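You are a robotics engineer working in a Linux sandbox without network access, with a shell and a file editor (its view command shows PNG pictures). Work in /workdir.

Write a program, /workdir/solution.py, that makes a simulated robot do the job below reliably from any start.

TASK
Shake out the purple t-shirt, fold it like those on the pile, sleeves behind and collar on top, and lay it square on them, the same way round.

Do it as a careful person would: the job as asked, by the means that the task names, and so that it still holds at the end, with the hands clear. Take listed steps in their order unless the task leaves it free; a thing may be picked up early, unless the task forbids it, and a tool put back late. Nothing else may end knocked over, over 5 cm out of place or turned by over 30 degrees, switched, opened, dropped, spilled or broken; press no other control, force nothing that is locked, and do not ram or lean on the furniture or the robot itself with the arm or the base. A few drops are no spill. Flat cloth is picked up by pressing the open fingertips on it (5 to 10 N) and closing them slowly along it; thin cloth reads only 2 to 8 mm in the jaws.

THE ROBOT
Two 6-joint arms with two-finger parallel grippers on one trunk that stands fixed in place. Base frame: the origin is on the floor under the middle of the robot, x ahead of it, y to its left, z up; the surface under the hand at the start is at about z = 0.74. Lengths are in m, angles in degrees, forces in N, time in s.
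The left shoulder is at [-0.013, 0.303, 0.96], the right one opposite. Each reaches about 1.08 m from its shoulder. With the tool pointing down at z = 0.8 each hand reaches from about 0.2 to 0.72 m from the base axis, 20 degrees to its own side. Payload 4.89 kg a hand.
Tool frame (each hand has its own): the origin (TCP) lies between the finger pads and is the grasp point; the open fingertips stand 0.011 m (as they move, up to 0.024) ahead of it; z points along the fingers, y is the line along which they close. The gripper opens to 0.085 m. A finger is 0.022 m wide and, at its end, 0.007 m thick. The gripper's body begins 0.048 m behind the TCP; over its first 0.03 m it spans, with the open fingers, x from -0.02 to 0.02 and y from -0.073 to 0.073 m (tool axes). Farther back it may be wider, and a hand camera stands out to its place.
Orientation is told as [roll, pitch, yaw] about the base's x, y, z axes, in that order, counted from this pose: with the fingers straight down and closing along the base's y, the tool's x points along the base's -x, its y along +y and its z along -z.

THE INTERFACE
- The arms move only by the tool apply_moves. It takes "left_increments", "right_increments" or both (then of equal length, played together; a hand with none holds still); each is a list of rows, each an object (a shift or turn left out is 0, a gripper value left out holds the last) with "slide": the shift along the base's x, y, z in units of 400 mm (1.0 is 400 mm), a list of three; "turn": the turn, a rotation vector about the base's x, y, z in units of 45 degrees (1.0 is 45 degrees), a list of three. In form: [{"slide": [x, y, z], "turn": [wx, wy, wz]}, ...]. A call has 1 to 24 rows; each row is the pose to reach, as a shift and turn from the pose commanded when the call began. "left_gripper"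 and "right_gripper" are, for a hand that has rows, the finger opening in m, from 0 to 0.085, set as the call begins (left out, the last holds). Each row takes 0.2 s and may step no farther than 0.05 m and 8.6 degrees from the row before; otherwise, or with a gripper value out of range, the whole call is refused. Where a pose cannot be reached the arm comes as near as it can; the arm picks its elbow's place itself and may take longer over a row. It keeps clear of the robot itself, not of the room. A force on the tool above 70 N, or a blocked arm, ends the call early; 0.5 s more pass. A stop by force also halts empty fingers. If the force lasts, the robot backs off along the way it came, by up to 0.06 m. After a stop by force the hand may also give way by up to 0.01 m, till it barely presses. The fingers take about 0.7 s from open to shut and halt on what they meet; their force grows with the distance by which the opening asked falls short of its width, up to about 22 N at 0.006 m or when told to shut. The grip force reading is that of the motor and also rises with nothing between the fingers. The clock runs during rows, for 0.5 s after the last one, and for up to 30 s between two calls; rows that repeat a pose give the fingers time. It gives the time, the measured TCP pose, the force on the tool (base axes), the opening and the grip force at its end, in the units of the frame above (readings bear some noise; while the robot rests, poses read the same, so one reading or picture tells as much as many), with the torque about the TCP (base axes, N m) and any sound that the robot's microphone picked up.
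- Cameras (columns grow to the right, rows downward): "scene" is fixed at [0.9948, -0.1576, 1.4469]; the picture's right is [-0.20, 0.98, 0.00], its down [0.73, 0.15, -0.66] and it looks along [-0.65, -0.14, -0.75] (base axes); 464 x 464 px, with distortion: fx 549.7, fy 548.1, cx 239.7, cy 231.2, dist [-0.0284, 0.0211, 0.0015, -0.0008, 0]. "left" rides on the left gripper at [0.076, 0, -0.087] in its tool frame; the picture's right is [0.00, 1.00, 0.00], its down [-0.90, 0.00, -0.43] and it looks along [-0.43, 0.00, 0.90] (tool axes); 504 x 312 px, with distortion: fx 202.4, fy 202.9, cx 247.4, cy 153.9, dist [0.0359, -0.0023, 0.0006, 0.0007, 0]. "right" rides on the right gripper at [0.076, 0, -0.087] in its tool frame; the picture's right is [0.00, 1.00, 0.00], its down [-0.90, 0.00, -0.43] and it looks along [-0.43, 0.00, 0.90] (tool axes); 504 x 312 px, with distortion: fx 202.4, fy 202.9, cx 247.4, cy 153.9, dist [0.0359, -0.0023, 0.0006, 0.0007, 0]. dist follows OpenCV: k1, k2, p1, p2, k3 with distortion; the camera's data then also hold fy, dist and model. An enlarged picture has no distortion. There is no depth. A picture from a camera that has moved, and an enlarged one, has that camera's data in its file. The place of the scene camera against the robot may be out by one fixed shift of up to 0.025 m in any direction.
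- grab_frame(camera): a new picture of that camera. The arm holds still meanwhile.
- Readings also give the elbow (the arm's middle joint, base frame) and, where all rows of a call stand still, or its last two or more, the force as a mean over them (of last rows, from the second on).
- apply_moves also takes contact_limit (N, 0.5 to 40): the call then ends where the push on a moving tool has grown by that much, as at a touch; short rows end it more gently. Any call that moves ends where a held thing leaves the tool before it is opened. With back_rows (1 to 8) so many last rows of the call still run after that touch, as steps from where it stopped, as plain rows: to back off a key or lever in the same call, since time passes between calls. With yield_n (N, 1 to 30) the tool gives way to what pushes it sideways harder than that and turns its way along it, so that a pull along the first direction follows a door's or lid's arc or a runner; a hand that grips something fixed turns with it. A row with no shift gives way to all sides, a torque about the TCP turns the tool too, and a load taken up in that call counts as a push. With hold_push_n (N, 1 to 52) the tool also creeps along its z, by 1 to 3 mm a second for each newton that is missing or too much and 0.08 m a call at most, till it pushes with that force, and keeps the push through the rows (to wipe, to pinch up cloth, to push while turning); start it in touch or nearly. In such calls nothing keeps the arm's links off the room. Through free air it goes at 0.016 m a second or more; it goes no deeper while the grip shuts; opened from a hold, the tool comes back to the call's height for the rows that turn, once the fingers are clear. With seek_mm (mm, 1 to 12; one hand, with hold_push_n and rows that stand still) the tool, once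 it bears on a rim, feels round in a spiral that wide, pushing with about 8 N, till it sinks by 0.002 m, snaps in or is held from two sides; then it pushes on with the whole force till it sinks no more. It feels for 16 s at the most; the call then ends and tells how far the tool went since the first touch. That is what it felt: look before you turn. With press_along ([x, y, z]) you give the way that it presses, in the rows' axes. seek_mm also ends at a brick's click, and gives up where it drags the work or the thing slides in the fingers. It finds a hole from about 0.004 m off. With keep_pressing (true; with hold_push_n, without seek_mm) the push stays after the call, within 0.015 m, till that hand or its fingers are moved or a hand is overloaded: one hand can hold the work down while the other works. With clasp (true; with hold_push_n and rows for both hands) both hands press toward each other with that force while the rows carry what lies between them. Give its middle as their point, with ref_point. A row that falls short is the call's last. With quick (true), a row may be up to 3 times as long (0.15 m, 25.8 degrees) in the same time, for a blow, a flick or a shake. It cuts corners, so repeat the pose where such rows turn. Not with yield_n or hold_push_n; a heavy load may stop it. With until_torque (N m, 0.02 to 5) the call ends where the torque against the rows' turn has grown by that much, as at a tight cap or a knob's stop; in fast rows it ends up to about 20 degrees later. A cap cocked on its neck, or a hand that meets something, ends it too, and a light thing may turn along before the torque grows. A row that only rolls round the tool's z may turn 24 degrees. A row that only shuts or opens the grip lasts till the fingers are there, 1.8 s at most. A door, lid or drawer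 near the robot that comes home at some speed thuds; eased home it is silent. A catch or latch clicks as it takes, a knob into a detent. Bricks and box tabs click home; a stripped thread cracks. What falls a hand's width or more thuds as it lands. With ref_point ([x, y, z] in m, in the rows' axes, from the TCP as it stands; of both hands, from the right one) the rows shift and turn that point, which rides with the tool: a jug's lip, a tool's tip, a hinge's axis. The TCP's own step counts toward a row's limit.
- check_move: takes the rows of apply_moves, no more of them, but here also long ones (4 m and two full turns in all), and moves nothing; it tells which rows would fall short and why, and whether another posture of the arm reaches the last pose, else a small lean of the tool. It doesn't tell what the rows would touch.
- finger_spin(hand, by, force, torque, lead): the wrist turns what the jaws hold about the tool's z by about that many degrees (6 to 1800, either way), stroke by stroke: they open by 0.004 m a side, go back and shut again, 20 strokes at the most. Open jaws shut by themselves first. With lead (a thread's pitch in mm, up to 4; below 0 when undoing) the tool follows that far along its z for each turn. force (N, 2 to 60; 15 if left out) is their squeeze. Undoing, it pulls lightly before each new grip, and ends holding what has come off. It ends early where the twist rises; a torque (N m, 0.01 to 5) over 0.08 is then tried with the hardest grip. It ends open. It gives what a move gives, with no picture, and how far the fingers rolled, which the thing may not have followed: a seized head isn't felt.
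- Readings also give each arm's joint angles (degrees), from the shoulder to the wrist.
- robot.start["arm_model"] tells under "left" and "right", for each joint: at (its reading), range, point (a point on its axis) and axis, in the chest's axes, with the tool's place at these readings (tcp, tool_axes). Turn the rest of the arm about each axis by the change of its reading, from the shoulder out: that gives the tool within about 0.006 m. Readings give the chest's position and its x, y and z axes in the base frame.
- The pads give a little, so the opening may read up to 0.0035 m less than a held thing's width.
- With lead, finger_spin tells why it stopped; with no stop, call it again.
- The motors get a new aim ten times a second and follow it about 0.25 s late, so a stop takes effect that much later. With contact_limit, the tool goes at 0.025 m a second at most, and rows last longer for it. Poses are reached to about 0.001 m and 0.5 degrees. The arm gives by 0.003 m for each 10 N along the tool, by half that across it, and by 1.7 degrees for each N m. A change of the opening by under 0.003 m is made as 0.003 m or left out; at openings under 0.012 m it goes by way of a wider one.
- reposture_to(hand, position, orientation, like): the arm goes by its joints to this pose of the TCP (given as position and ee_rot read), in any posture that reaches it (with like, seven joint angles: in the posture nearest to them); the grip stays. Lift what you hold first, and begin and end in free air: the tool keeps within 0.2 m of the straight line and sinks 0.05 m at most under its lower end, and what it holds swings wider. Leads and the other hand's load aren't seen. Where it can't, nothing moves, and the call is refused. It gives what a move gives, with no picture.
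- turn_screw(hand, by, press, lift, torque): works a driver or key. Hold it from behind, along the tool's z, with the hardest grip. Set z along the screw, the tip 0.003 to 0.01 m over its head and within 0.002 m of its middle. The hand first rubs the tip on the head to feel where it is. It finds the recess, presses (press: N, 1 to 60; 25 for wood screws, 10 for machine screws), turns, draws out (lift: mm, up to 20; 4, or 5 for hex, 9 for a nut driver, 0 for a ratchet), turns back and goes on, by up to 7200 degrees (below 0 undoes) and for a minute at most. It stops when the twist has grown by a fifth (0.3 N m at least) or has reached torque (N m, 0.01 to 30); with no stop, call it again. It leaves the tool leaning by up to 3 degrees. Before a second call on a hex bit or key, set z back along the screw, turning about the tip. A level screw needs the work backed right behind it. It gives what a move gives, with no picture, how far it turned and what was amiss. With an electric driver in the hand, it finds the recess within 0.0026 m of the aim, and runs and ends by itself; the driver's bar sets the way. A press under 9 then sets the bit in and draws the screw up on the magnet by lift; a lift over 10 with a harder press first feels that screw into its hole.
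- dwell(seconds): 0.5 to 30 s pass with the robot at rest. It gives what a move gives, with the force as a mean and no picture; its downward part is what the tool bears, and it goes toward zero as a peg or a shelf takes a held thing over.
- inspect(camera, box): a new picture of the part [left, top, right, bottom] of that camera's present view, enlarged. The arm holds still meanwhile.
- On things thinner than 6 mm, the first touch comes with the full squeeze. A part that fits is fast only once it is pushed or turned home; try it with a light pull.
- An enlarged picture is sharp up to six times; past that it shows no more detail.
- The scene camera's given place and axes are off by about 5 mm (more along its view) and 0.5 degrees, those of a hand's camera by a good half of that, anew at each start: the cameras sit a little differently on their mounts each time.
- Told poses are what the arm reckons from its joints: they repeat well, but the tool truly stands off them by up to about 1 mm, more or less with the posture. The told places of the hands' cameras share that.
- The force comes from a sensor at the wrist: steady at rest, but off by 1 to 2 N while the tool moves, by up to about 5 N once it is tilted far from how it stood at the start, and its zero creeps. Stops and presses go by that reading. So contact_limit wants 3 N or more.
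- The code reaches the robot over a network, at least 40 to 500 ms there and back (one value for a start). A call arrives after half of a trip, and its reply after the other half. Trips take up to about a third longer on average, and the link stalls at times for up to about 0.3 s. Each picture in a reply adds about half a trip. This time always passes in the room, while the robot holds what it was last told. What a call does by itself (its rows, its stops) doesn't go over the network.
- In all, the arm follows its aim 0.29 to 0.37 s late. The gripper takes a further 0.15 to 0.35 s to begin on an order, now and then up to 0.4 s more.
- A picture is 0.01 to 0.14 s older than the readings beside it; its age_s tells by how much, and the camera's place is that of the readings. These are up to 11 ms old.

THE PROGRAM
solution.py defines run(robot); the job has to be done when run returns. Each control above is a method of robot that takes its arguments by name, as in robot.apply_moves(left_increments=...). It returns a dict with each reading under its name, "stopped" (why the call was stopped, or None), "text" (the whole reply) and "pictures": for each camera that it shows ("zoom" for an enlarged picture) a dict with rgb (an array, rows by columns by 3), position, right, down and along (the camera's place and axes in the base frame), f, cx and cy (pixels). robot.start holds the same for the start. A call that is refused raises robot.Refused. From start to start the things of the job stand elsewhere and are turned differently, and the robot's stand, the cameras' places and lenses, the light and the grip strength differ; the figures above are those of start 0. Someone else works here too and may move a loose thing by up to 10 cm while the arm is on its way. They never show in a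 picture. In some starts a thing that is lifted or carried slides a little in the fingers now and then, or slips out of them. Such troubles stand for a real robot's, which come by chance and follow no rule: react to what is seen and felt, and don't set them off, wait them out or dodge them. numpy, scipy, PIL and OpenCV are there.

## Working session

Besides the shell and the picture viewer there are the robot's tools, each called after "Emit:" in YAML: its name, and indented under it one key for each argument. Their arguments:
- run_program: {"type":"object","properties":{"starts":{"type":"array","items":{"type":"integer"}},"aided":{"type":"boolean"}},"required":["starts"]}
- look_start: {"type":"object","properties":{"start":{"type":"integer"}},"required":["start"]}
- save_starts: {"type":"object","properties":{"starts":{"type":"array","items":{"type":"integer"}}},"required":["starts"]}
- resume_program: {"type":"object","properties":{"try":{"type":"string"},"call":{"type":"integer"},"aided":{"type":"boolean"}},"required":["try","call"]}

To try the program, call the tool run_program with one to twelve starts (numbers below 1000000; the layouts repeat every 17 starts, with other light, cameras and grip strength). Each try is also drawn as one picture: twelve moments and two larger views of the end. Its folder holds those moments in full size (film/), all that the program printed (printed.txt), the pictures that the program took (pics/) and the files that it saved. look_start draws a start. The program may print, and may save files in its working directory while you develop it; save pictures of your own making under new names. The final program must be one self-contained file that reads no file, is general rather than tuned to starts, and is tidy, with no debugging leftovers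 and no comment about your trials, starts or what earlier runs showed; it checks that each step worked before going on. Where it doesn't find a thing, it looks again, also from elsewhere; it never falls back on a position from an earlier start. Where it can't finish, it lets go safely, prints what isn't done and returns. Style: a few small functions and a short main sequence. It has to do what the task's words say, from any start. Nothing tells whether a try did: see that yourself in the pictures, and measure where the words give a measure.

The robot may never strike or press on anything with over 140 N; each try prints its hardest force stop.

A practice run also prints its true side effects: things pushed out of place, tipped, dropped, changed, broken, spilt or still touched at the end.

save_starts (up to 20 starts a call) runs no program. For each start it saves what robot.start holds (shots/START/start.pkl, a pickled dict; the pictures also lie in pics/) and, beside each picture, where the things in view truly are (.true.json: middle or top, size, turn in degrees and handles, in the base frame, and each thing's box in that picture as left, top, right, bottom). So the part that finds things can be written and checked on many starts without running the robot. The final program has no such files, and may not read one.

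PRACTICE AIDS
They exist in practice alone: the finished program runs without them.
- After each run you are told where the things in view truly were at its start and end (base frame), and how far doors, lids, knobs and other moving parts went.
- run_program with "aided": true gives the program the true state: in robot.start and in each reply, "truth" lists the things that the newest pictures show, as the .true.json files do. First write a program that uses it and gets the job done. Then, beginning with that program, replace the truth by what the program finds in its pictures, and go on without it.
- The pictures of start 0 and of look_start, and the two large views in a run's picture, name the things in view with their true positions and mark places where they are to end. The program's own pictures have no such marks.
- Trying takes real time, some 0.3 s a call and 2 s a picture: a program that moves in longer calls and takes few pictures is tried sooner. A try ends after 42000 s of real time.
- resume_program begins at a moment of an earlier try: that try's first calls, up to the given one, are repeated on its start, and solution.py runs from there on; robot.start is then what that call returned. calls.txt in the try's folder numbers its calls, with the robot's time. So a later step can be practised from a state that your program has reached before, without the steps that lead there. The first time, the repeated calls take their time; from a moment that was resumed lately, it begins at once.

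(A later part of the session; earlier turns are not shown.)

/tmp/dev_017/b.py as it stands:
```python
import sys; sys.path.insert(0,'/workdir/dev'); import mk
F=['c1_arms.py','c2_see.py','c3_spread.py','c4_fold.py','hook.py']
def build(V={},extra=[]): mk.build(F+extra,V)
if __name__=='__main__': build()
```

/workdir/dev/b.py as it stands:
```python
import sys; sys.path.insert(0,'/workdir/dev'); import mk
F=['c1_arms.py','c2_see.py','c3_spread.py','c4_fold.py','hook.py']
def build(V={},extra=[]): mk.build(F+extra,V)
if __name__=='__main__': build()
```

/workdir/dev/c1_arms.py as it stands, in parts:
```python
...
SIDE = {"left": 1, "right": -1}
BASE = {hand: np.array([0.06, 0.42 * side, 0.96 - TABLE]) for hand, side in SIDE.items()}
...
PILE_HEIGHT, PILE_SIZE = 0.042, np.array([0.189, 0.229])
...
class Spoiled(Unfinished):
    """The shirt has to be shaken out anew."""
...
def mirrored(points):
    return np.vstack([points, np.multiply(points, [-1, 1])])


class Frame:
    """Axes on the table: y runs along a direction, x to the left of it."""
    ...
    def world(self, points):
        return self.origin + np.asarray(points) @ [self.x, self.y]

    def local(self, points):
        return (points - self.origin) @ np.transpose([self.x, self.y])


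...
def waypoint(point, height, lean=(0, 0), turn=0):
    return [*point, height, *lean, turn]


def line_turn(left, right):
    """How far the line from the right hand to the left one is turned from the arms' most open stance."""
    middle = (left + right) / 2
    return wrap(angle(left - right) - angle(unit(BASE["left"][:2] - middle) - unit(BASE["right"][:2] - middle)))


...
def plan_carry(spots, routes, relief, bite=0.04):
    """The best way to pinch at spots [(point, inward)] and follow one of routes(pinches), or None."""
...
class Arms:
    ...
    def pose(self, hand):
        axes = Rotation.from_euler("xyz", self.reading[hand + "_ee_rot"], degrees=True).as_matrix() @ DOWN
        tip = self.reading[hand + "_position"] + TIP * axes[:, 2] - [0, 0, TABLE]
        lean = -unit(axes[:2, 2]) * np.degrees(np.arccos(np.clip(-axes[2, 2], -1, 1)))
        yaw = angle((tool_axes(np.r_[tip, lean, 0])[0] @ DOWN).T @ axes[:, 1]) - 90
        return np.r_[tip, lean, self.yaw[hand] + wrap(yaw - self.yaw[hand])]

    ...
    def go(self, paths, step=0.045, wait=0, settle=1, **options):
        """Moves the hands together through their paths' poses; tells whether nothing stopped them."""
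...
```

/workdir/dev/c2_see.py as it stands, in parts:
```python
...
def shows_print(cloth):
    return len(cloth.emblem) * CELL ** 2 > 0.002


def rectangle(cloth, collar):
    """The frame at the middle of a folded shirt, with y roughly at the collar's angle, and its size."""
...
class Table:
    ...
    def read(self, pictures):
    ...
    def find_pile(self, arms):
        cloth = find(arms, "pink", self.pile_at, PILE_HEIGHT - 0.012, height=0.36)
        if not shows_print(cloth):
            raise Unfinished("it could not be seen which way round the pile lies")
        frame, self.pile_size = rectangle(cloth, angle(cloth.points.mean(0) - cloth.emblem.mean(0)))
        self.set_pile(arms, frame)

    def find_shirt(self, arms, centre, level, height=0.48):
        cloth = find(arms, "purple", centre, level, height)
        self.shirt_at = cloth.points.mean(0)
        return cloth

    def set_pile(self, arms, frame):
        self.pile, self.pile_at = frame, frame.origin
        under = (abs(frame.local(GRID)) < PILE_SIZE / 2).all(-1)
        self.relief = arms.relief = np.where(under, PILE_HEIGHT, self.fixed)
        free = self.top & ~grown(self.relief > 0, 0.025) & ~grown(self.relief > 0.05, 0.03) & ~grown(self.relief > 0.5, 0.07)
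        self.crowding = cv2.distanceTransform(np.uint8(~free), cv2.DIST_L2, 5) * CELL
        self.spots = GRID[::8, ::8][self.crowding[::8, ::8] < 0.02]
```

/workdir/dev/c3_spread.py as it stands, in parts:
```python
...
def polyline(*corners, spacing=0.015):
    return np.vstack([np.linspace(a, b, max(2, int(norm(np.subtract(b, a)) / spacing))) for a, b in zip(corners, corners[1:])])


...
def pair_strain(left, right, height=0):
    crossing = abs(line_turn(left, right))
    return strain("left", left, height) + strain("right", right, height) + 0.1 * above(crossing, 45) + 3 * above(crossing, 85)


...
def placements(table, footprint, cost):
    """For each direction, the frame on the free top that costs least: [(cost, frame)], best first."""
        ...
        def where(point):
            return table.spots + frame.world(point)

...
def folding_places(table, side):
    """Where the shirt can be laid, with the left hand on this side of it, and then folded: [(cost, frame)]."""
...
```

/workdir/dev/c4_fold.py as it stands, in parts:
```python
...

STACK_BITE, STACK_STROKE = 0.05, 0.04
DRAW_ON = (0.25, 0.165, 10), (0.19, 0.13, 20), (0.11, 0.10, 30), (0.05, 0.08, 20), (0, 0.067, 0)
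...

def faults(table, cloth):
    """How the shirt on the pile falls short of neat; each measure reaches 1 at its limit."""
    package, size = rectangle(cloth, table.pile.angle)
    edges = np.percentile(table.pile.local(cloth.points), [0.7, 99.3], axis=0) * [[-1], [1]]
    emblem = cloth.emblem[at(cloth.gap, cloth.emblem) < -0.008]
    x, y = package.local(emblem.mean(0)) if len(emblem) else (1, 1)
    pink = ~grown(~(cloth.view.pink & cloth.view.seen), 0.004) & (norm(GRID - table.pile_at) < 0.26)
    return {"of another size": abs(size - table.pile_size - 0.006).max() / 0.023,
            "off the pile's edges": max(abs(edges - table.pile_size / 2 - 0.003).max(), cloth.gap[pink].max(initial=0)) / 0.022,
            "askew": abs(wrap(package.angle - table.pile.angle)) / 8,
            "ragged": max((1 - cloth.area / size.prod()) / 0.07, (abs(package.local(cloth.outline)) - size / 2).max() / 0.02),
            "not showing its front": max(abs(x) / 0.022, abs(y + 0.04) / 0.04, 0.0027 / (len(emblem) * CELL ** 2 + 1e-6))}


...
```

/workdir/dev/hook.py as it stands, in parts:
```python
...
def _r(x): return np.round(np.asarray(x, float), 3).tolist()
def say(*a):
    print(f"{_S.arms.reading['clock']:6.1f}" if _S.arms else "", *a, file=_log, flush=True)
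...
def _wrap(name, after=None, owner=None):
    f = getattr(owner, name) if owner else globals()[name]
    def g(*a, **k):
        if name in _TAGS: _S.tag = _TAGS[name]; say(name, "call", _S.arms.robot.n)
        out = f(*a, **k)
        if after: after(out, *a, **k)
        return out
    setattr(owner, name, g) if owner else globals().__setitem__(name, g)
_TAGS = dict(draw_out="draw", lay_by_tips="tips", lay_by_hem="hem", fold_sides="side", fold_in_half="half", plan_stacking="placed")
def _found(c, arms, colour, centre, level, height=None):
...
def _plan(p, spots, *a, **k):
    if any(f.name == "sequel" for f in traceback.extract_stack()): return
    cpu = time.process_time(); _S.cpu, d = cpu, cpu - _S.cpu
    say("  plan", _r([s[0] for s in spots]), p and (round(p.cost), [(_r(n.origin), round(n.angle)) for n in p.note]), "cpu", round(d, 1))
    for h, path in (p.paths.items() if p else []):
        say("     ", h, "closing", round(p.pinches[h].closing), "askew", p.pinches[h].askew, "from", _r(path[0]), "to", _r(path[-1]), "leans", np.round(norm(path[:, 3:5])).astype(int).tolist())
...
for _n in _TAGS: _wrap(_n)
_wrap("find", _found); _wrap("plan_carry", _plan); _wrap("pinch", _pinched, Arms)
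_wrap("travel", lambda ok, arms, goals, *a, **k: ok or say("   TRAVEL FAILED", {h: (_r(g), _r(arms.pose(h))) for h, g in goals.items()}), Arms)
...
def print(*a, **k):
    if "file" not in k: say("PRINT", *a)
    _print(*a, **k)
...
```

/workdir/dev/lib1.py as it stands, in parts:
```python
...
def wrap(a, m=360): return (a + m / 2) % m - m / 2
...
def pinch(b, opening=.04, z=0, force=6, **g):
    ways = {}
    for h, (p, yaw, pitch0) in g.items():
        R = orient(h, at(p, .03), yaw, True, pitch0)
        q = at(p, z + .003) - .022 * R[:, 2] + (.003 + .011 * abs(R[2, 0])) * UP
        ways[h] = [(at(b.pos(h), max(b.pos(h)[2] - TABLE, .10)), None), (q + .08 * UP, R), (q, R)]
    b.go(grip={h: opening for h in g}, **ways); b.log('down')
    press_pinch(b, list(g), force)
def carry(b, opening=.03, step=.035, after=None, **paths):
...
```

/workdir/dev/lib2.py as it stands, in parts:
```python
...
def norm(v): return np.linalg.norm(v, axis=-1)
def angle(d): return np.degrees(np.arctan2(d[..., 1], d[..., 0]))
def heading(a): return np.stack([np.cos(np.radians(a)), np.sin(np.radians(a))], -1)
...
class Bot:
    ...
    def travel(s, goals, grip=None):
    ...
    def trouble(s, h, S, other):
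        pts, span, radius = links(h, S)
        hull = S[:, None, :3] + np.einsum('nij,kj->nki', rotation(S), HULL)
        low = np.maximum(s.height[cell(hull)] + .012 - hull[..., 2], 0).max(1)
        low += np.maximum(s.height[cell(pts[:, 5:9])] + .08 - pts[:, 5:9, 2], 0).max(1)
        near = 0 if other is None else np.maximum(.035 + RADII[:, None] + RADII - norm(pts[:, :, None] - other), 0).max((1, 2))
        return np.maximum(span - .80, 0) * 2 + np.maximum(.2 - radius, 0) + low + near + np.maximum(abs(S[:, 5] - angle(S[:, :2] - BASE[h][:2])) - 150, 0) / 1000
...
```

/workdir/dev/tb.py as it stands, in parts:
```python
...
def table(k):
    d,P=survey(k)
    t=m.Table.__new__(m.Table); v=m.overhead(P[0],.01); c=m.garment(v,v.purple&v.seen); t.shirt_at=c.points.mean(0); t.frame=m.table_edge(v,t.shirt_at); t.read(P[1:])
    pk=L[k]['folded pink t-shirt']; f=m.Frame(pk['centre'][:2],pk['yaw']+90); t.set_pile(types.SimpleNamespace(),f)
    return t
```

View /workdir/v/a.png

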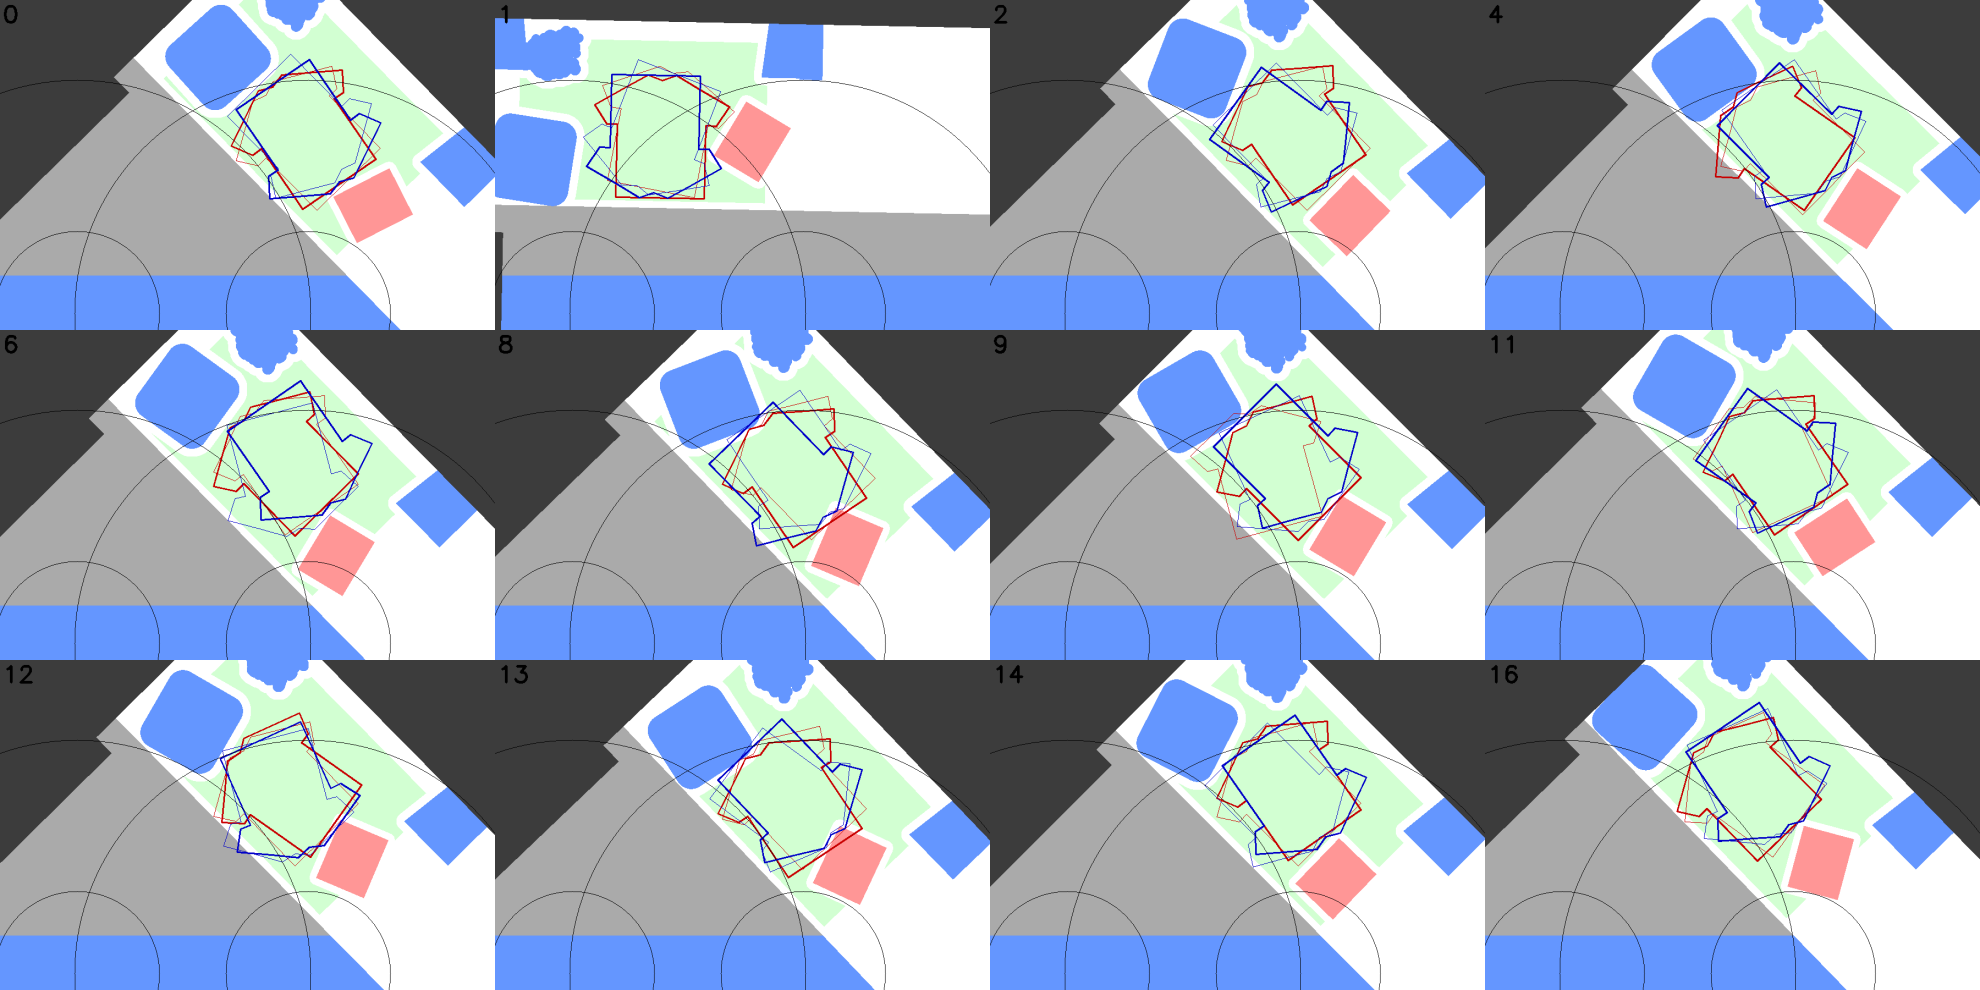

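```bash
cd /workdir; ls keep keep/dev_025; sed -n '/laying it on the pile/,$p' keep/dev_025/c4_fold.py; cat dev/mk.py; cat dev/ws.py dev/vs.py dev/seq.py
```

```text
keep:
dev_025
dev_029
surv

keep/dev_025:
b.py
c1_arms.py
c2_see.py
c3_spread.py
c4_fold.py
col.py
e1.py
e2.py
e3.py
e4.py
e5.py
e6.py
e7.py
fitc.py
fitc2.py
fitc3.py
fitc4.py
geo.py
heaps.py
hook.py
lay.py
lib0.py
lib1.py
lib2.py
mk.py
mk5.py
mock0.py
mock1.py
mock2.py
mocks.sh
ov.py
ov2.py
seq.py
surv.py
t_flat.py
t_hem.py
t_place.py
t_reach.py
t_rel.py
t_survey.py
t_tub.py
t_wall.py
t_why.py
t_why2.py
t_why3.py
tb.py
tile.py
tops.py
vs.py
ws.py
x1.py
x2.py
x3.py
# ---------------------------------------------------------------- laying it on the pile

def plan_at_fold(table, package, size, places, bite, ways):
    """Takes the folded shirt by these places on its fold and follows one of ways(held points in its frame)."""
    spots = [(package.world([x, bite / 2 - 0.006 - size[1] / 2]), package.y) for x in places]
    return plan_carry(spots, lambda hands, held: ways(package.local(held)), table.relief, bite)


def plan_hang(table, package, size, turn_over, places, bite, beyond):
    """Lifts the folded shirt till it hangs, sets its collar on the pile's far end and lays it down from there."""
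    def way(x, y, turn):
        pile, hang, low = table.pile, size[1] / 2 - y, PILE_HEIGHT + 0.025
        base, top = level(table.relief, package.world([x, y])), low + 1.02 * hang
        lifted, over = package.world([0, y + 0.1]), pile.world([0, y + beyond + hang])
        points = [waypoint(package.world([x, y + ahead]), height) for ahead, height in ((0.03, base + 0.07), (0.07, 0.18), (0.1, top))]
        points += [waypoint(lifted + k * (over - lifted) + x * heading(package.angle + 90 + k * turn), top, turn=k * turn)
                   for k in (1 / 3, 2 / 3, 1)]
        return points + [waypoint(pile.world([-x if turn_over else x, y + beyond + short * hang]), low + high * hang,
                                  -V["stack_lean"] * (1 - 0.7 * short) * pile.y, turn)
                         for short, high in V["hang"]]

    def ways(held):
        least = wrap(table.pile.angle - package.angle + 180 * turn_over)
        for turn in [least] + [least - 360 * np.sign(least)] * int(abs(least) > 130):
            yield abs(turn) / 4, [way(x, y, turn) for x, y in held]

    return plan_at_fold(table, package, size, places, bite, ways)


def plan_tug(table, package, size):
    """Takes the shirt on the pile by the corners of its fold, pulls them apart and draws it square."""
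    def way(x, y):
        start, end = package.world([x, y]), table.pile.world([x + 0.006 * np.sign(x), y - 0.011])
        return [waypoint(start, 0.085), waypoint((start + end) / 2, 0.085, -20 * table.pile.y), waypoint(end, 0.064, -35 * table.pile.y)]

    return plan_at_fold(table, package, size, np.array([1, -1]) * (size[0] / 2 - 0.02), 0.04, lambda held: [(0, [way(x, y) for x, y in held])])


def overhang(table, cloth):
    """How far the shirt reaches out over the pile's edges: [[right, near], [left, far]]."""
    return np.percentile(table.pile.local(cloth.points), [0.7, 99.3], axis=0) * [[-1], [1]] - PILE_SIZE / 2


def untidiness(cloth):
    """How far a folded shirt is off a smooth rectangle of the pile's size with its print in the middle; 1 is the limit."""
    package, size = rectangle(cloth)
    sticking_out = (abs(package.local(cloth.outline)) - size / 2).max()
    off_centre = abs(package.local(cloth.emblem)[:, 0].mean()) if shows_print(cloth) else 1
    return np.r_[abs(size - PILE_SIZE + 0.008) / 0.025, (1 - cloth.area / size.prod()) / 0.12, sticking_out / 0.02, off_centre / 0.025]


def stack(arms, table, cloth, frame):
    """Turns the folded shirt over onto the pile and draws it square there."""
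    table.find_pile(arms)
    for _ in range(5):
        package, size = rectangle(cloth, frame.angle)
        x, y = table.pile.local(package.origin)
        turn_over, on_pile = not shows_print(cloth), max(abs(x), abs(y)) < 0.1
        square = abs(overhang(table, cloth)).max() < V["edge"] and abs(wrap(package.angle - table.pile.angle)) < 5
        if not turn_over and untidiness(cloth).max() > (V["tidy"] if square else 2 * V["tidy"]):
            raise Spoiled("the folded shirt is not neat")
        if square and not turn_over:
            return
        plan = plan_tug(table, package, size) if on_pile and not turn_over and y > -0.005 else None
        if plan:
            held = arms.carry(plan, thickness=0.016, force=9, stroke=-0.02)
        else:
            plan = (V["two"] and plan_hang(table, package, size, turn_over, np.array([1, -1]) * (size[0] / 2 - 0.022), V["two_bite"], V["two_beyond"])
                    or plan_hang(table, package, size, turn_over, [0], V["one_bite"], V["one_beyond"]))
            held = arms.carry(plan, thickness=0.014, force=12, stroke=-V["stack_stroke"], slow_from=7)
        if held or on_pile:
            cloth = table.find_shirt(arms, table.pile.origin, PILE_HEIGHT + 0.01, height=0.36)
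            table.track_pile(arms, cloth)
        else:
            cloth = table.find_shirt(arms, package.origin, 0.014)
    raise Spoiled("the folded shirt could not be laid square on the pile")


def fold_and_stack(arms, table):
    """Does the whole job, starting over from the shaking out where a step has spoilt the shirt."""
    table.folding_places = {side: folding_places(table, side) for side in (1, -1)}
    while True:
        try:
            cloth, frame = shake_out(arms, table)
            cloth, frame = fold_sides(arms, table, cloth, frame)
            cloth, frame = fold_in_half(arms, table, cloth, frame)
            return stack(arms, table, cloth, frame)
        except Spoiled as reason:
            if arms.reading["clock"] > V["last_start"]:
                raise
            print("Starting over:", reason)


def run(robot):
    arms = Arms(robot)
    try:
        fold_and_stack(arms, Table(arms))
    except (Unfinished, robot.Refused) as reason:
        print("Not done:", reason)
    arms.travel({}, opening=0.085)
import pickle
def key(k):
    sc=pickle.load(open(f'/workdir/shots/{k}/start.pkl','rb'))['pictures']['scene']; return str(round(float(sc['f'])+float(sc['position'][0]),3))
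def build(files,V):
    D={key(k):dict(v,start=k) for k,v in V.items()}; assert len(D)==len(V)
    open('/workdir/solution.py','w').write(''.join(open('/workdir/dev/'+f).read() for f in files)+'VARIANTS = '+repr(D)+'\n'); print(list(V))
"""close-ups of half fold and stacking: ws.py RUN COLS W starts..."""
import sys,glob; sys.path.insert(0,'/workdir/dev')
from tile import *
run=sys.argv[1]; cols=int(sys.argv[2]); w=int(sys.argv[3]); rows=[]
for s in sys.argv[4:]:
    fs=sorted(glob.glob(f'/workdir/runs/{run}_start{s}/w[0-9]*.png'))[-cols:]
    for f in fs:
        im=cv2.imread(f); im=np.clip(im*(215/max(60,np.percentile(im,90))),0,255).astype(np.uint8); cv2.putText(im,s+' '+os.path.basename(f)[1:-4],(3,24),0,.9,(0,0,255),2)
        if 'half' not in f:
            for x in range(-118,119,12):
                for y in (-143,143): cv2.circle(im,(225+x,225+y),1,(0,255,0),-1)
            for y in range(-143,144,12):
                for x in (-118,118): cv2.circle(im,(225+x,225+y),1,(0,255,0),-1)
        rows.append(im)
    rows+=[np.zeros((w,w,3),np.uint8)]*(-len(fs)%cols)
tile(rows,cols=cols,w=w,h=w)
import sys,glob; sys.path.insert(0,'/workdir/dev')
from tile import *
run=sys.argv[1]; cols=int(sys.argv[2]); w=int(sys.argv[3]); rows=[]; skip=int(sys.argv[4])
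for s in sys.argv[5:]:
    fs=sorted(glob.glob(f'/workdir/runs/{run}_start{s}/**/v[0-9]*.png',recursive=True))[skip:][-cols:] if skip<0 else sorted(glob.glob(f'/workdir/runs/{run}_start{s}/**/v[0-9]*.png',recursive=True))[skip:skip+cols]
    for f in fs:
        im=cv2.imread(f); im=np.clip(im*(200/max(60,np.percentile(im,90))),0,255).astype(np.uint8); cv2.putText(im,s+' '+os.path.basename(f)[1:-4],(3,18),0,.65,(0,0,255),2); rows.append(im)
    rows+=[np.zeros((w,w,3),np.uint8)]*(-len(fs)%cols)
tile(rows,cols=cols,w=w,h=w)
"""fixed-frame views of the folding steps: seq.py RUN W starts..."""
import sys,glob,re; sys.path.insert(0,'/workdir/dev')
import geo; from tile import *
run=sys.argv[1]; W=int(sys.argv[2]); ims=[]; cols=int(sys.argv[3])
for s in sys.argv[4:]:
    d=f'/workdir/runs/{run}_start{s}'; log=open(d+'/log.txt').read().split('\n')
    i=[k for k,l in enumerate(log) if 'fold_sides' in l][0]
    m=[re.search(r'flat \(\[(.*), (.*)\], (.*?)\)',l) for l in log[:i] if 'flat ([' in l][-1]; o=np.array([float(m[1]),float(m[2])]); a=np.radians(float(m[3]))
    y=np.array([np.cos(a),np.sin(a)]); x=np.array([-y[1],y[0]])
    ks=[int(re.search(r'see purple (\d+)',l)[1]) for l in log[:i] if 'see purple' in l][-1]
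    calls=[int(re.search(r'call (\d+)',l)[1]) for l in log if 'see purple' in l][ks-1:]
    frames=[k+1 for k,l in enumerate(open(d+'/calls.txt')) if 'grab_frame' in l]; fs=sorted(f for f in glob.glob(d+'/pics/*.png') if '000_' not in f)
    n=0
    for c in calls[:cols]:
        p=geo.load(fs[frames.index(c)]); g=np.stack(np.meshgrid(np.arange(.23,-.23,-.001),np.arange(.48,-.05,-.001)),-1)
        P=o+g[...,:1]*x+g[...,1:]*y; uv=np.nan_to_num(geo.project(p,np.dstack([P,np.full(g.shape[:2],.748)]))).astype(np.float32)
        im=cv2.remap(p['rgb'],uv[...,0],uv[...,1],cv2.INTER_CUBIC)[...,::-1].copy(); im=np.clip(im*(225/max(60,np.percentile(im,90))),0,255).astype(np.uint8)
        for q in (-92,92):
            for yy in range(0,530,20): cv2.line(im,(230+q,yy),(230+q,yy+4),(0,255,0),1)
        cv2.line(im,(0,480),(460,480),(0,255,0),1); cv2.putText(im,f'{s} c{c}',(3,18),0,.65,(0,0,255),2); ims.append(im); n+=1
    ims+=[np.zeros_like(im)]*(cols-n)
tile(ims,cols=cols*max(1,2000//(W*cols)),w=W,h=int(W*53/46))
```

```bash
cd /workdir; for s in 48 50 51 53 54 56 59 60 62 64 108 66; do echo "== $s L$((s%17))"; sed "s/{'centre.*//" runs/029_start$s/log.txt | grep -v SHORT | grep -n -E "fold_sides|fold_in_half|plan_stacking|rect" | head -8 | cut -c1-140; done
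```

```text
== 48 L14
4:  15.8   rect [0.395, -0.554] -42.1 [0.175, 0.206] extent [[-0.091, -0.106], [0.089, 0.11]]
59: 264.0 fold_sides call 91
87: 329.0 fold_in_half call 118
97: 364.1   rect [0.395, -0.554] -44.0 [0.175, 0.207] extent [[-0.089, -0.106], [0.091, 0.112]]
99: 364.1   rect [0.643, -0.449] -135.9 [0.185, 0.217] extent [[-0.095, -0.113], [0.1, 0.115]]
100: 364.1 plan_stacking call 131
106: 394.7   rect [0.409, -0.572] -33.0 [0.203, 0.201] extent [[-0.112, -0.108], [0.106, 0.117]]
== 50 L16
4:  16.7   rect [0.459, -0.524] -16.3 [0.177, 0.21] extent [[-0.091, -0.107], [0.093, 0.113]]
32: 139.6 fold_sides call 50
59: 193.5 fold_in_half call 77
69: 227.1   rect [0.453, -0.523] -16.7 [0.177, 0.21] extent [[-0.091, -0.107], [0.091, 0.112]]
71: 227.1   rect [0.793, -0.248] 40.2 [0.18, 0.226] extent [[-0.096, -0.117], [0.096, 0.125]]
72: 227.1 plan_stacking call 90
78: 258.7   rect [0.478, -0.543] -0.7 [0.203, 0.207] extent [[-0.11, -0.112], [0.106, 0.109]]
159: 570.4 fold_sides call 220
== 51 L0
4:  14.1   rect [0.455, -0.649] -62.6 [0.177, 0.21] extent [[-0.092, -0.107], [0.092, 0.113]]
51: 199.6 fold_sides call 73
78: 250.6 fold_in_half call 100
87: 278.4   rect [0.454, -0.648] -62.5 [0.178, 0.211] extent [[-0.092, -0.108], [0.091, 0.112]]
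89: 278.4   rect [0.681, -0.449] -144.2 [0.181, 0.208] extent [[-0.097, -0.106], [0.092, 0.113]]
90: 278.4 plan_stacking call 113
96: 305.8   rect [0.472, -0.68] -61.5 [0.171, 0.205] extent [[-0.088, -0.109], [0.097, 0.114]]
== 53 L2
4:  15.7   rect [0.41, -0.605] -42.3 [0.179, 0.211] extent [[-0.092, -0.108], [0.091, 0.112]]
91: 425.4 fold_sides call 139
112: 476.4 fold_in_half call 158
121: 507.4   rect [0.409, -0.604] -42.9 [0.178, 0.211] extent [[-0.091, -0.108], [0.092, 0.113]]
123: 507.4   rect [0.612, -0.43] -159.4 [0.189, 0.226] extent [[-0.098, -0.115], [0.097, 0.12]]
124: 507.4 plan_stacking call 170
130: 537.4   rect [0.407, -0.614] -45.9 [0.188, 0.217] extent [[-0.099, -0.115], [0.098, 0.118]]
== 54 L3
4:  14.6   rect [0.708, -0.163] -30.3 [0.179, 0.209] extent [[-0.092, -0.108], [0.094, 0.111]]
40: 165.3 fold_sides call 61
67: 223.8 fold_in_half call 88
77: 252.1   rect [0.706, -0.162] -29.4 [0.179, 0.212] extent [[-0.093, -0.108], [0.092, 0.113]]
79: 252.1   rect [0.775, 0.151] -27.9 [0.179, 0.228] extent [[-0.096, -0.119], [0.097, 0.123]]
80: 252.1 plan_stacking call 100
86: 284.2   rect [0.727, -0.173] -23.4 [0.203, 0.221] extent [[-0.109, -0.117], [0.113, 0.119]]
== 56 L5
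4:  18.2   rect [0.579, -0.243] 19.2 [0.178, 0.211] extent [[-0.091, -0.108], [0.092, 0.113]]
40: 186.9 fold_sides call 62
63: 248.2 fold_in_half call 81
73: 277.7   rect [0.579, -0.244] 19.6 [0.178, 0.212] extent [[-0.091, -0.109], [0.092, 0.113]]
75: 277.7   rect [0.728, 0.09] 1.5 [0.181, 0.213] extent [[-0.095, -0.109], [0.093, 0.113]]
76: 277.7 plan_stacking call 92
82: 315.1   rect [0.594, -0.232] 20.6 [0.183, 0.222] extent [[-0.095, -0.117], [0.095, 0.124]]
== 59 L8
4:  15.3   rect [0.409, -0.577] -21.9 [0.174, 0.208] extent [[-0.09, -0.107], [0.09, 0.112]]
50: 201.5 fold_sides call 74
77: 266.8 fold_in_half call 101
91: 305.0   rect [0.408, -0.577] -22.4 [0.174, 0.208] extent [[-0.089, -0.107], [0.09, 0.111]]
93: 305.0   rect [0.674, -0.427] -143.2 [0.184, 0.226] extent [[-0.094, -0.117], [0.095, 0.123]]
94: 305.0 plan_stacking call 117
100: 334.6   rect [0.427, -0.576] -15.4 [0.208, 0.216] extent [[-0.109, -0.114], [0.119, 0.119]]
147: 513.6 fold_sides call 194
== 60 L9
4:  15.0   rect [0.447, -0.595] -29.5 [0.178, 0.211] extent [[-0.093, -0.108], [0.091, 0.113]]
32: 143.2 fold_sides call 50
52: 189.1 fold_in_half call 68
61: 213.9   rect [0.447, -0.595] -29.1 [0.177, 0.211] extent [[-0.092, -0.108], [0.09, 0.114]]
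63: 213.9   rect [0.69, -0.419] -134.5 [0.201, 0.222] extent [[-0.105, -0.114], [0.108, 0.124]]
64: 213.9 plan_stacking call 80
70: 242.7   rect [0.46, -0.614] -42.1 [0.192, 0.231] extent [[-0.105, -0.126], [0.102, 0.129]]
133: 486.1 fold_sides call 181
== 62 L11
4:  15.4   rect [0.442, -0.572] -56.7 [0.177, 0.209] extent [[-0.091, -0.107], [0.092, 0.111]]
50: 207.4 fold_sides call 74
77: 262.3 fold_in_half call 102
86: 291.9   rect [0.442, -0.572] -56.8 [0.178, 0.209] extent [[-0.091, -0.107], [0.092, 0.111]]
88: 291.9   rect [0.667, -0.399] -140.9 [0.197, 0.22] extent [[-0.105, -0.114], [0.104, 0.12]]
89: 291.9 plan_stacking call 115
95: 325.2   rect [0.442, -0.577] -52.8 [0.2, 0.192] extent [[-0.106, -0.1], [0.11, 0.108]]
== 64 L13
4:  14.0   rect [0.45, -0.588] -23.9 [0.175, 0.208] extent [[-0.09, -0.106], [0.089, 0.112]]
49: 217.1 fold_sides call 77
76: 276.4 fold_in_half call 104
85: 312.8   rect [0.449, -0.588] -25.8 [0.175, 0.208] extent [[-0.09, -0.106], [0.091, 0.111]]
87: 312.8   rect [0.674, -0.406] -134.2 [0.208, 0.226] extent [[-0.106, -0.117], [0.108, 0.12]]
88: 312.8 plan_stacking call 118
94: 339.5   rect [0.452, -0.602] 12.2 [0.194, 0.207] extent [[-0.109, -0.112], [0.102, 0.109]]
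159: 594.2 fold_sides call 225
== 108 L6
4:  14.6   rect [0.372, -0.521] -31.4 [0.18, 0.212] extent [[-0.092, -0.109], [0.094, 0.115]]
33: 140.3 fold_sides call 51
67: 213.8 fold_in_half call 87
76: 243.0   rect [0.373, -0.522] -29.1 [0.18, 0.212] extent [[-0.093, -0.109], [0.092, 0.114]]
78: 243.0   rect [0.764, -0.271] 52.4 [0.185, 0.224] extent [[-0.098, -0.114], [0.094, 0.121]]
79: 243.0 plan_stacking call 100
85: 272.1   rect [0.395, -0.546] -28.1 [0.201, 0.202] extent [[-0.109, -0.109], [0.108, 0.113]]
160: 535.9 fold_sides call 220
== 66 L15
4:  17.3   rect [0.617, -0.224] -24.4 [0.177, 0.21] extent [[-0.092, -0.107], [0.092, 0.112]]
92: 396.6 fold_sides call 137
113: 444.1 fold_in_half call 155
122: 473.8   rect [0.617, -0.223] -24.3 [0.177, 0.21] extent [[-0.092, -0.107], [0.092, 0.112]]
124: 473.8   rect [0.737, 0.073] -7.8 [0.193, 0.218] extent [[-0.105, -0.112], [0.099, 0.114]]
125: 473.8 plan_stacking call 167
131: 507.9   rect [0.63, -0.23] -20.3 [0.182, 0.222] extent [[-0.095, -0.117], [0.1, 0.115]]
```

```bash
cd /workdir; python3 - <<'E'
s=open('dev/c4_fold.py').read()
a=s.index('STACK_BITE, STACK_STROKE'); b=s.index('def faults'); c=s.index('def stack(arms'); d=s.index('def fold_and_stack')
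new1='''STACK_BITE, STACK_STROKE, STACK_LEAN, BEYOND = 0.05, -0.02, 35, 0.0
LAY_DOWN = (0.98, 0.9), (0.65, 0.7), (0.33, 0.42), (0.13, 0.19), (0, 0)


def plan_hang(table, package, size, goal, floor, flip):
    """Lifts the folded shirt by the corners of its fold till it hangs, and lays it down at the goal, collar first."""
    def way(pinch, turn):
        x, y = package.local(pinch.held)
        hang, low, twist = size[1] / 2 - y - 0.01, floor + 0.025, turn - 2 * flip * pinch.askew
        top = low + hang + 0.015
        lifted, over = package.world([0, y + 0.08]), goal.world([0, y + 0.9 * hang])
        points = [waypoint(package.world([x, y + ahead]), height) for ahead, height in ((0.03, 0.07), (0.06, 0.16), (0.08, top))]
        points += [waypoint(lifted + k * (over - lifted) + x * heading(package.angle + 90 + k * turn), top, turn=k * twist)
                   for k in (1 / 3, 2 / 3, 1)]
        return points + [waypoint(goal.world([-x if flip else x, y + BEYOND + short * hang]), low + high * hang,
                                  -STACK_LEAN * (1 - 0.7 * short) * goal.y, twist) for short, high in LAY_DOWN]

    def routes(pinches):
        stance = line_turn(pinches["left"].held, pinches["right"].held)
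        turn = wrap(stance + goal.angle - package.angle + 180 * flip) - stance
        if abs(stance + turn) < 125:
            yield abs(turn) / 4, [way(pinch, turn) for pinch in pinches.values()], goal

    corners = mirrored([[size[0] / 2 - 0.022, STACK_BITE / 2 - 0.006 - size[1] / 2]])
    return plan_carry([(corner, package.y) for corner in package.world(corners)], routes, table.relief, STACK_BITE)


def plan_push(table, start, end):
    """The hand and its poses to push the pile along its length, from one frame to the other, with two fingertips; or None."""
    ahead = np.sign(start.local(end.origin)[1]) * start.y
    stations = [(start, 0.145, 0.12), (start, 0.145, 0), (end, 0.122, 0), (end, 0.137, 0.005), (end, 0.137, 0.12)]
    options = []
    for hand, way_round, lean in itertools.product(SIDE, (0, 180), range(10, 70, 5)):
        swing = angle(start.origin - BASE[hand][:2])
        poses = np.array([waypoint(frame.world([0, 0.008]) - back * ahead, height + 0.011 * np.sin(np.radians(lean)), -lean * ahead,
                                   swing + wrap(start.angle + way_round - swing)) for frame, back, height in stations])
        options.append((trouble(hand, poses, table.fixed)[0].max(), abs(lean - 25), hand, poses))
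    bad, _, hand, poses = min(options, key=lambda option: option[:2])
    return (hand, poses) if bad < 0.012 else None


def push_pile(arms, table, goal):
    """Pushes the pile along its length till it is level with the goal."""
    end = Frame(table.pile.world([0, table.pile.local(goal.origin)[1]]), table.pile.angle)
    hand, poses = plan_push(table, table.pile, end) or (None, None)
    if hand and arms.travel({hand: poses[0]}, opening=0.07):
        if arms.go({hand: poses[1:2]}, step=0.03) and arms.go({hand: poses[2:3]}, step=0.012):
            table.set_pile(arms, end)
        arms.go({hand: arms.pose(hand) + poses[3:] - poses[2]}, step=0.03, settle=0)


def plan_delivery(table, package, size, flip):
    """The best way to lay the folded shirt on the pile, where it stands or drawn nearer into the reach of both hands."""
    body = package.world(mirrored(polyline((0, -0.5), (0.5, -0.5), (0.5, 0.5), (0, 0.5), spacing=0.1)) * size)
    plans = []
    for nearer in np.arange(0, 0.19, 0.03):
        goal = Frame(table.pile.world([0, -nearer]), table.pile.angle) if nearer else table.pile
        if nearer and (table.frame.local(goal.origin)[1] < 0.105 or (abs(goal.local(body)) < PILE_SIZE / 2).all(1).any()):
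            break
        if not nearer or plan_push(table, table.pile, goal) and plan_push(table, goal, table.pile):
            plan = plan_hang(table, package, size, goal, PILE_HEIGHT, flip)
            if plan:
                plan.cost += 250 * (nearer > 0) + 500 * nearer
                plans.append(plan)
    return min(plans, key=lambda plan: plan.cost, default=None)


def plan_stopover(table, package, size, flip):
    """Lays the folded shirt face up on the table, turned so that the hands can change over and take it on to the pile."""
    def cost(where, _):
        ends = [(where([0.07, y]), where([-0.07, y]), height) for y, height in ((-0.09, 0), (0.08, 0.25))]
        return sum(pair_strain(a, b, height) + pair_strain(b, a, height) for a, b, height in ends) / 2

    plans = []
    for _, stop in placements(table, mirrored([[0.07, 0.09], [0.07, -0.09]]), cost)[:12]:
        plan = plan_hang(table, package, size, stop, 0, flip)
        sequel = plan and plan_delivery(table, stop, size, False)
        if sequel:
            plan.cost += sequel.cost
            plans.append(plan)
    return min(plans, key=lambda plan: plan.cost, default=None)


'''
new2='''def lay_on_pile(arms, table, cloth, frame):
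    """Turns the folded shirt face up and lays it on the pile; gives what is seen then."""
    for _ in range(6):
        package, size = rectangle(cloth, frame.angle)
        if abs(size - table.pile_size - [0.004, 0]).max() > 0.035:
            raise Spoiled("the folded shirt is not of the pile's shape")
        flip = not shows_print(cloth)
        plan = plan_delivery(table, package, size, flip)
        if plan and plan.note[0] is not table.pile:
            push_pile(arms, table, plan.note[0])
            table.find_pile(arms)
            plan = plan_hang(table, package, size, table.pile, PILE_HEIGHT, flip)
        elif not plan:
            plan = plan_stopover(table, package, size, flip)
            if not plan:
                break
        frame = plan.note[0] if arms.carry(plan, thickness=0.014, force=12, stroke=STACK_STROKE, slow_from=7) else package
        if frame is table.pile:
            return table.find_shirt(arms, table.pile_at, PILE_HEIGHT + 0.01, height=0.36)
        cloth = table.find_shirt(arms, frame.origin, 0.014)
    raise Spoiled("the folded shirt could not be laid on the pile")


def stack(arms, table, cloth, frame):
    """Lays the folded shirt on the pile, puts the pile back if it was drawn nearer, and checks the result."""
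    def check(cloth):
        wrong = [fault for fault, measure in faults(table, cloth).items() if measure > 1]
        if wrong:
            raise Spoiled("the shirt on the pile is " + " and ".join(wrong))

    table.find_pile(arms)
    home = table.pile
    try:
        check(lay_on_pile(arms, table, cloth, frame))
    finally:
        if home is not table.pile:
            push_pile(arms, table, home)
    if home is not table.pile:
        check(table.find_shirt(arms, table.pile_at, PILE_HEIGHT + 0.01, height=0.36))


'''
open('dev/c4_fold.py','w').write(s[:a]+new1+s[b:c]+new2+s[d:])
h=open('dev/hook.py').read()
h=h.replace('plan_stacking="placed")','lay_on_pile="placed", push_pile="placed")')
h=h.replace('''if any(f.name == "sequel" for f in traceback.extract_stack()): return''','''if any(f.name in ("sequel", "plan_delivery", "plan_stopover") for f in traceback.extract_stack()) and not k.get("top"): return''')
h=h.replace('''_wrap("find", _found);''','''_wrap("plan_delivery", lambda p, t, f, *a: any(x.name == "plan_stopover" for x in traceback.extract_stack()) or (say("  delivery"), _plan(p, [[f.origin]], top=1))); _wrap("plan_stopover", lambda p, t, f, *a: (say("  stopover"), _plan(p, [[f.origin]], top=1)))
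_wrap("plan_push", lambda o, *a: any(x.name == "plan_delivery" for x in traceback.extract_stack()) or say("  push", o and (o[0], _r(o[1][1]), _r(o[1][2]))))
_wrap("find", _found);''')
open('dev/hook.py','w').write(h)
E
python3 dev/b.py; cat > dev/t_hang.py <<'E'
from tb import *
S=np.array([.188,.215])
def show(p): return p and (round(p.cost),[(h[0],int(p.pinches[h].askew),int(m.norm(q[0,3:5])),int(m.norm(q[:,3:5]).max()),int(m.norm(q[-1,3:5]))) for h,q in p.paths.items()])
def pushes(t,g):
    return [(lambda o:o and (o[0][0],int(m.norm(o[1][0,3:5])),int(m.wrap(o[1][0,5]-t.pile.angle))))(m.plan_push(t,*x)) for x in ((t.pile,g),(g,t.pile))]
if __name__=='__main__':
  for k in map(int,sys.argv[1:]):
    t=table(k)
    print(k,'pile',t.frame.local(t.pile.origin).round(2),'push',[pushes(t,m.Frame(t.pile.world([0,-d]),t.pile.angle)) for d in (.03,.09,.15)])
    for side in (1,-1):
        f=min(m.folding_places(t,side),key=lambda o:o[0])[1]; pk=m.Frame(f.world([0,.32]),f.angle); t0=time.time()
        p=m.plan_delivery(t,pk,S,True)
        print('  ',side,'package',t.frame.local(pk.origin).round(2),round(m.wrap(pk.angle)),end=' ')
        if not p:
            s=m.plan_stopover(t,pk,S,True); print('STOP',show(s),s and (t.frame.local(s.note[0].origin).round(2),round(m.wrap(s.note[0].angle))),end=' ')
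            p=s and m.plan_delivery(t,s.note[0],S,False)
        print(show(p),p and t.pile.local(p.note[0].origin)[1].round(2),round(time.time()-t0,1),'s',flush=True)
E
cd dev; export OMP_NUM_THREADS=1; (python3 t_hang.py 0 1 2 3 4 5 6 7 8 > /tmp/a.txt 2>&1 &  python3 t_hang.py 9 10 11 12 13 14 15 16 > /tmp/b.txt 2>&1; wait); cat /tmp/a.txt /tmp/b.txt | tr -d "'"
```

```text
[]
0 pile [-0.41  0.25] push [[(r, 24, 0), (l, 35, 0)], [(r, 24, 0), (l, 35, 0)], [(r, 24, 0), (l, 35, 0)]]
   1 package [0.06 0.27] 34 STOP None None None None 20.3 s
   -1 package [-0.18  0.24] -146 STOP None None None None 21.3 s
1 pile [-0.4   0.25] push [[(r, 25, 0), (l, 25, 0)], [(r, 25, 0), (l, 25, 0)], [(r, 25, 0), (l, 25, 0)]]
   1 package [-0.07  0.37] -1 STOP (208, [(l, 0, 0, 29, 29), (r, 0, 7, 45, 45)]) (array([-0.16,  0.2 ]), 89) (123, [(l, 0, 7, 33, 33), (r, 0, 22, 30, 30)]) 0.0 18.9 s
   -1 package [-0.04  0.15] 179 (50, [(r, 0, 0, 33, 33), (l, 0, 7, 27, 27)]) 0.0 2.5 s
2 pile [-0.39  0.23] push [[(r, 25, 0), (l, 25, -179)], [(r, 25, 0), (l, 20, -180)], [(r, 25, 0), None]]
   1 package [0.09 0.32] 34 STOP (833, [(l, 0, 22, 38, 38), (r, 0, 15, 33, 23)]) (array([0.06, 0.14]), -86) (650, [(l, 0, 7, 61, 30), (r, 0, 29, 43, 43)]) -0.06 17.2 s
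   -1 package [-0.13  0.27] -126 (667, [(r, 0, 0, 15, 7), (l, 0, 37, 53, 33)]) -0.09 1.7 s
3 pile [-0.38  0.21] push [[(r, 20, 0), (l, 25, 0)], [(r, 20, 0), (l, 25, 0)], [(r, 20, 0), (l, 25, 0)]]
   1 package [-0.09  0.36] -11 STOP (195, [(l, 0, 0, 30, 30), (r, 0, 7, 45, 45)]) (array([-0.08,  0.11]), 99) (111, [(l, 0, 7, 31, 31), (r, 0, 22, 27, 27)]) 0.0 21.0 s
   -1 package [-0.05  0.15] 169 (35, [(r, 0, 0, 30, 30), (l, 0, 7, 33, 33)]) 0.0 2.2 s
4 pile [-0.37  0.23] push [[(r, 25, 0), None], [(r, 25, 0), None], [(r, 25, 0), None]]
   1 package [0.13 0.18] 55 STOP None None None None 13.5 s
   -1 package [-0.12  0.24] -135 STOP None None None None 8.1 s
5 pile [-0.4   0.19] push [[(r, 25, 0), (l, 25, 0)], [(r, 25, 0), (l, 25, 0)], [(r, 25, 0), (l, 25, -180)]]
   1 package [-0.08  0.37] 0 STOP (184, [(l, 0, 0, 30, 30), (r, 0, 7, 45, 45)]) (array([-0.03,  0.16]), 100) (109, [(l, 0, 0, 30, 30), (r, 0, 30, 40, 40)]) 0.0 14.7 s
   -1 package [-0.04  0.14] 180 (33, [(r, 0, 0, 30, 30), (l, 0, 7, 30, 30)]) 0.0 1.2 s
6 pile [-0.41  0.19] push [[(r, 25, 0), (l, 20, -180)], [(r, 25, 0), None], [(r, 25, 0), None]]
   1 package [0.08 0.3 ] 45 STOP (352, [(l, 0, 7, 33, 33), (r, 0, 15, 29, 29)]) (array([-0.03,  0.14]), -105) (244, [(l, 0, 0, 37, 23), (r, 0, 30, 30, 7)]) 0.0 12.7 s
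   -1 package [-0.17  0.33] -145 (329, [(r, 0, 0, 16, 7), (l, 0, 37, 43, 43)]) 0.0 0.7 s
7 pile [-0.38  0.23] push [[(r, 10, 0), (l, 24, 0)], [(r, 10, 0), (l, 24, 0)], [(r, 10, 0), (l, 24, 0)]]
   1 package [-0.07  0.36] -1 STOP (179, [(l, 0, 0, 30, 30), (r, 0, 7, 45, 45)]) (array([-0.13,  0.13]), 99) (101, [(l, 0, 0, 30, 30), (r, 0, 30, 30, 30)]) 0.0 22.7 s
   -1 package [-0.04  0.15] 169 (31, [(r, 0, 0, 33, 33), (l, 0, 7, 30, 30)]) 0.0 2.0 s
8 pile [-0.37  0.21] push [[(r, 25, 0), (l, 40, -179)], [(r, 25, 0), None], [(r, 25, 0), None]]
   1 package [0.07 0.28] 34 STOP (449, [(l, 0, 15, 31, 31), (r, 0, 0, 23, 7)]) (array([0.03, 0.13]), -106) (317, [(l, 0, 7, 53, 23), (r, 0, 37, 37, 27)]) 0.0 16.4 s
   -1 package [-0.13  0.22] -136 (355, [(r, 0, 0, 27, 27), (l, 0, 37, 54, 37)]) 0.0 1.5 s
9 pile [-0.35  0.25] push [[(r, 25, 0), (l, 35, -179)], [(r, 25, 0), None], [(r, 25, 0), None]]
   1 package [0.1  0.27] 45 STOP (768, [(l, 0, 15, 33, 33), (r, 0, 15, 33, 27)]) (array([0.05, 0.14]), -105) (614, [(l, 0, 7, 53, 23), (r, 0, 37, 37, 27)]) -0.06 16.8 s
   -1 package [-0.11  0.3 ] -135 (625, [(r, 0, 0, 16, 10), (l, 0, 37, 54, 37)]) -0.06 1.1 s
10 pile [-0.38  0.26] push [[None, (l, 24, 0)], [None, (l, 24, 0)], [None, (l, 24, 0)]]
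   1 package [-0.05  0.35] -11 STOP (268, [(l, 0, 0, 30, 30), (r, 0, 7, 45, 45)]) (array([-0.08,  0.15]), 99) (171, [(l, 0, 7, 29, 29), (r, 0, 22, 30, 30)]) 0.0 10.2 s
   -1 package [0.   0.17] 159 (36, [(r, 0, 0, 27, 27), (l, 0, 7, 33, 33)]) 0.0 0.5 s
11 pile [-0.4   0.23] push [[(r, 25, 0), (l, 25, 0)], [(r, 25, 0), (l, 25, 0)], [(r, 25, 0), (l, 20, 0)]]
   1 package [0.06 0.29] 35 STOP (633, [(l, 0, 15, 31, 31), (r, 0, 0, 30, 30)]) (array([-0.02,  0.13]), -105) (514, [(l, 0, 0, 37, 31), (r, 0, 29, 31, 10)]) -0.12 23.0 s
   -1 package [-0.15  0.28] -125 (492, [(r, 0, 0, 23, 23), (l, 0, 30, 42, 42)]) -0.12 1.8 s
12 pile [-0.39  0.25] push [[(r, 25, 0), (l, 40, -180)], [(r, 25, 0), (l, 40, 180)], [(r, 25, 0), None]]
   1 package [0.08 0.25] 55 STOP (675, [(l, 0, 15, 30, 30), (r, 0, 7, 27, 23)]) (array([-0.02,  0.13]), -105) (556, [(l, 0, 0, 48, 16), (r, 0, 30, 37, 37)]) -0.06 22.8 s
   -1 package [-0.16  0.2 ] -155 STOP (749, [(r, 0, 0, 27, 23), (l, 0, 15, 60, 57)]) (array([-0.02,  0.13]), -105) (556, [(l, 0, 0, 48, 16), (r, 0, 30, 37, 37)]) -0.06 18.2 s
13 pile [-0.35  0.25] push [[(r, 25, 0), (l, 40, -180)], [(r, 25, 0), (l, 40, 180)], [(r, 25, 0), None]]
   1 package [0.07 0.27] 34 STOP (678, [(l, 0, 7, 37, 37), (r, 0, 7, 23, 16)]) (array([0.01, 0.13]), -106) (559, [(l, 0, 0, 48, 23), (r, 0, 30, 31, 27)]) -0.06 21.7 s
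   -1 package [-0.13  0.27] -136 (532, [(r, 0, 0, 27, 23), (l, 0, 22, 38, 37)]) -0.09 1.5 s
14 pile [-0.37  0.19] push [[(r, 25, 0), (l, 25, -179)], [(r, 25, 0), (l, 10, 0)], [(r, 25, 0), None]]
   1 package [0.1  0.33] 35 STOP (551, [(l, 0, 22, 31, 31), (r, 0, 0, 23, 22)]) (array([0.04, 0.14]), -105) (406, [(l, 0, 0, 64, 31), (r, 0, 30, 48, 48)]) 0.0 15.4 s
   -1 package [-0.14  0.28] -145 (441, [(r, 0, 0, 22, 7), (l, 0, 37, 61, 50)]) 0.0 1.1 s
15 pile [-0.37  0.22] push [[(r, 25, 0), (l, 25, 0)], [(r, 25, 0), (l, 25, 0)], [(r, 25, 0), (l, 25, 0)]]
   1 package [-0.05  0.37] 0 STOP (189, [(l, 0, 0, 30, 30), (r, 0, 7, 45, 45)]) (array([-0.02,  0.16]), 100) (114, [(l, 0, 0, 27, 27), (r, 0, 30, 33, 33)]) 0.0 19.9 s
   -1 package [-0.03  0.16] 160 (24, [(r, 0, 0, 29, 29), (l, 0, 7, 30, 30)]) 0.0 1.8 s
16 pile [-0.39  0.25] push [[(r, 24, 0), (l, 24, -180)], [(r, 24, 0), (l, 24, 180)], [(r, 24, 0), None]]
   1 package [0.11 0.26] 44 STOP (411, [(l, 0, 0, 33, 33), (r, 0, 14, 29, 29)]) (array([-0.08,  0.14]), -106) (314, [(l, 0, 0, 37, 21), (r, 0, 37, 43, 37)]) 0.0 23.8 s
   -1 package [-0.12  0.28] -146 (296, [(r, 0, 0, 27, 23), (l, 0, 37, 40, 30)]) 0.0 1.0 s
```

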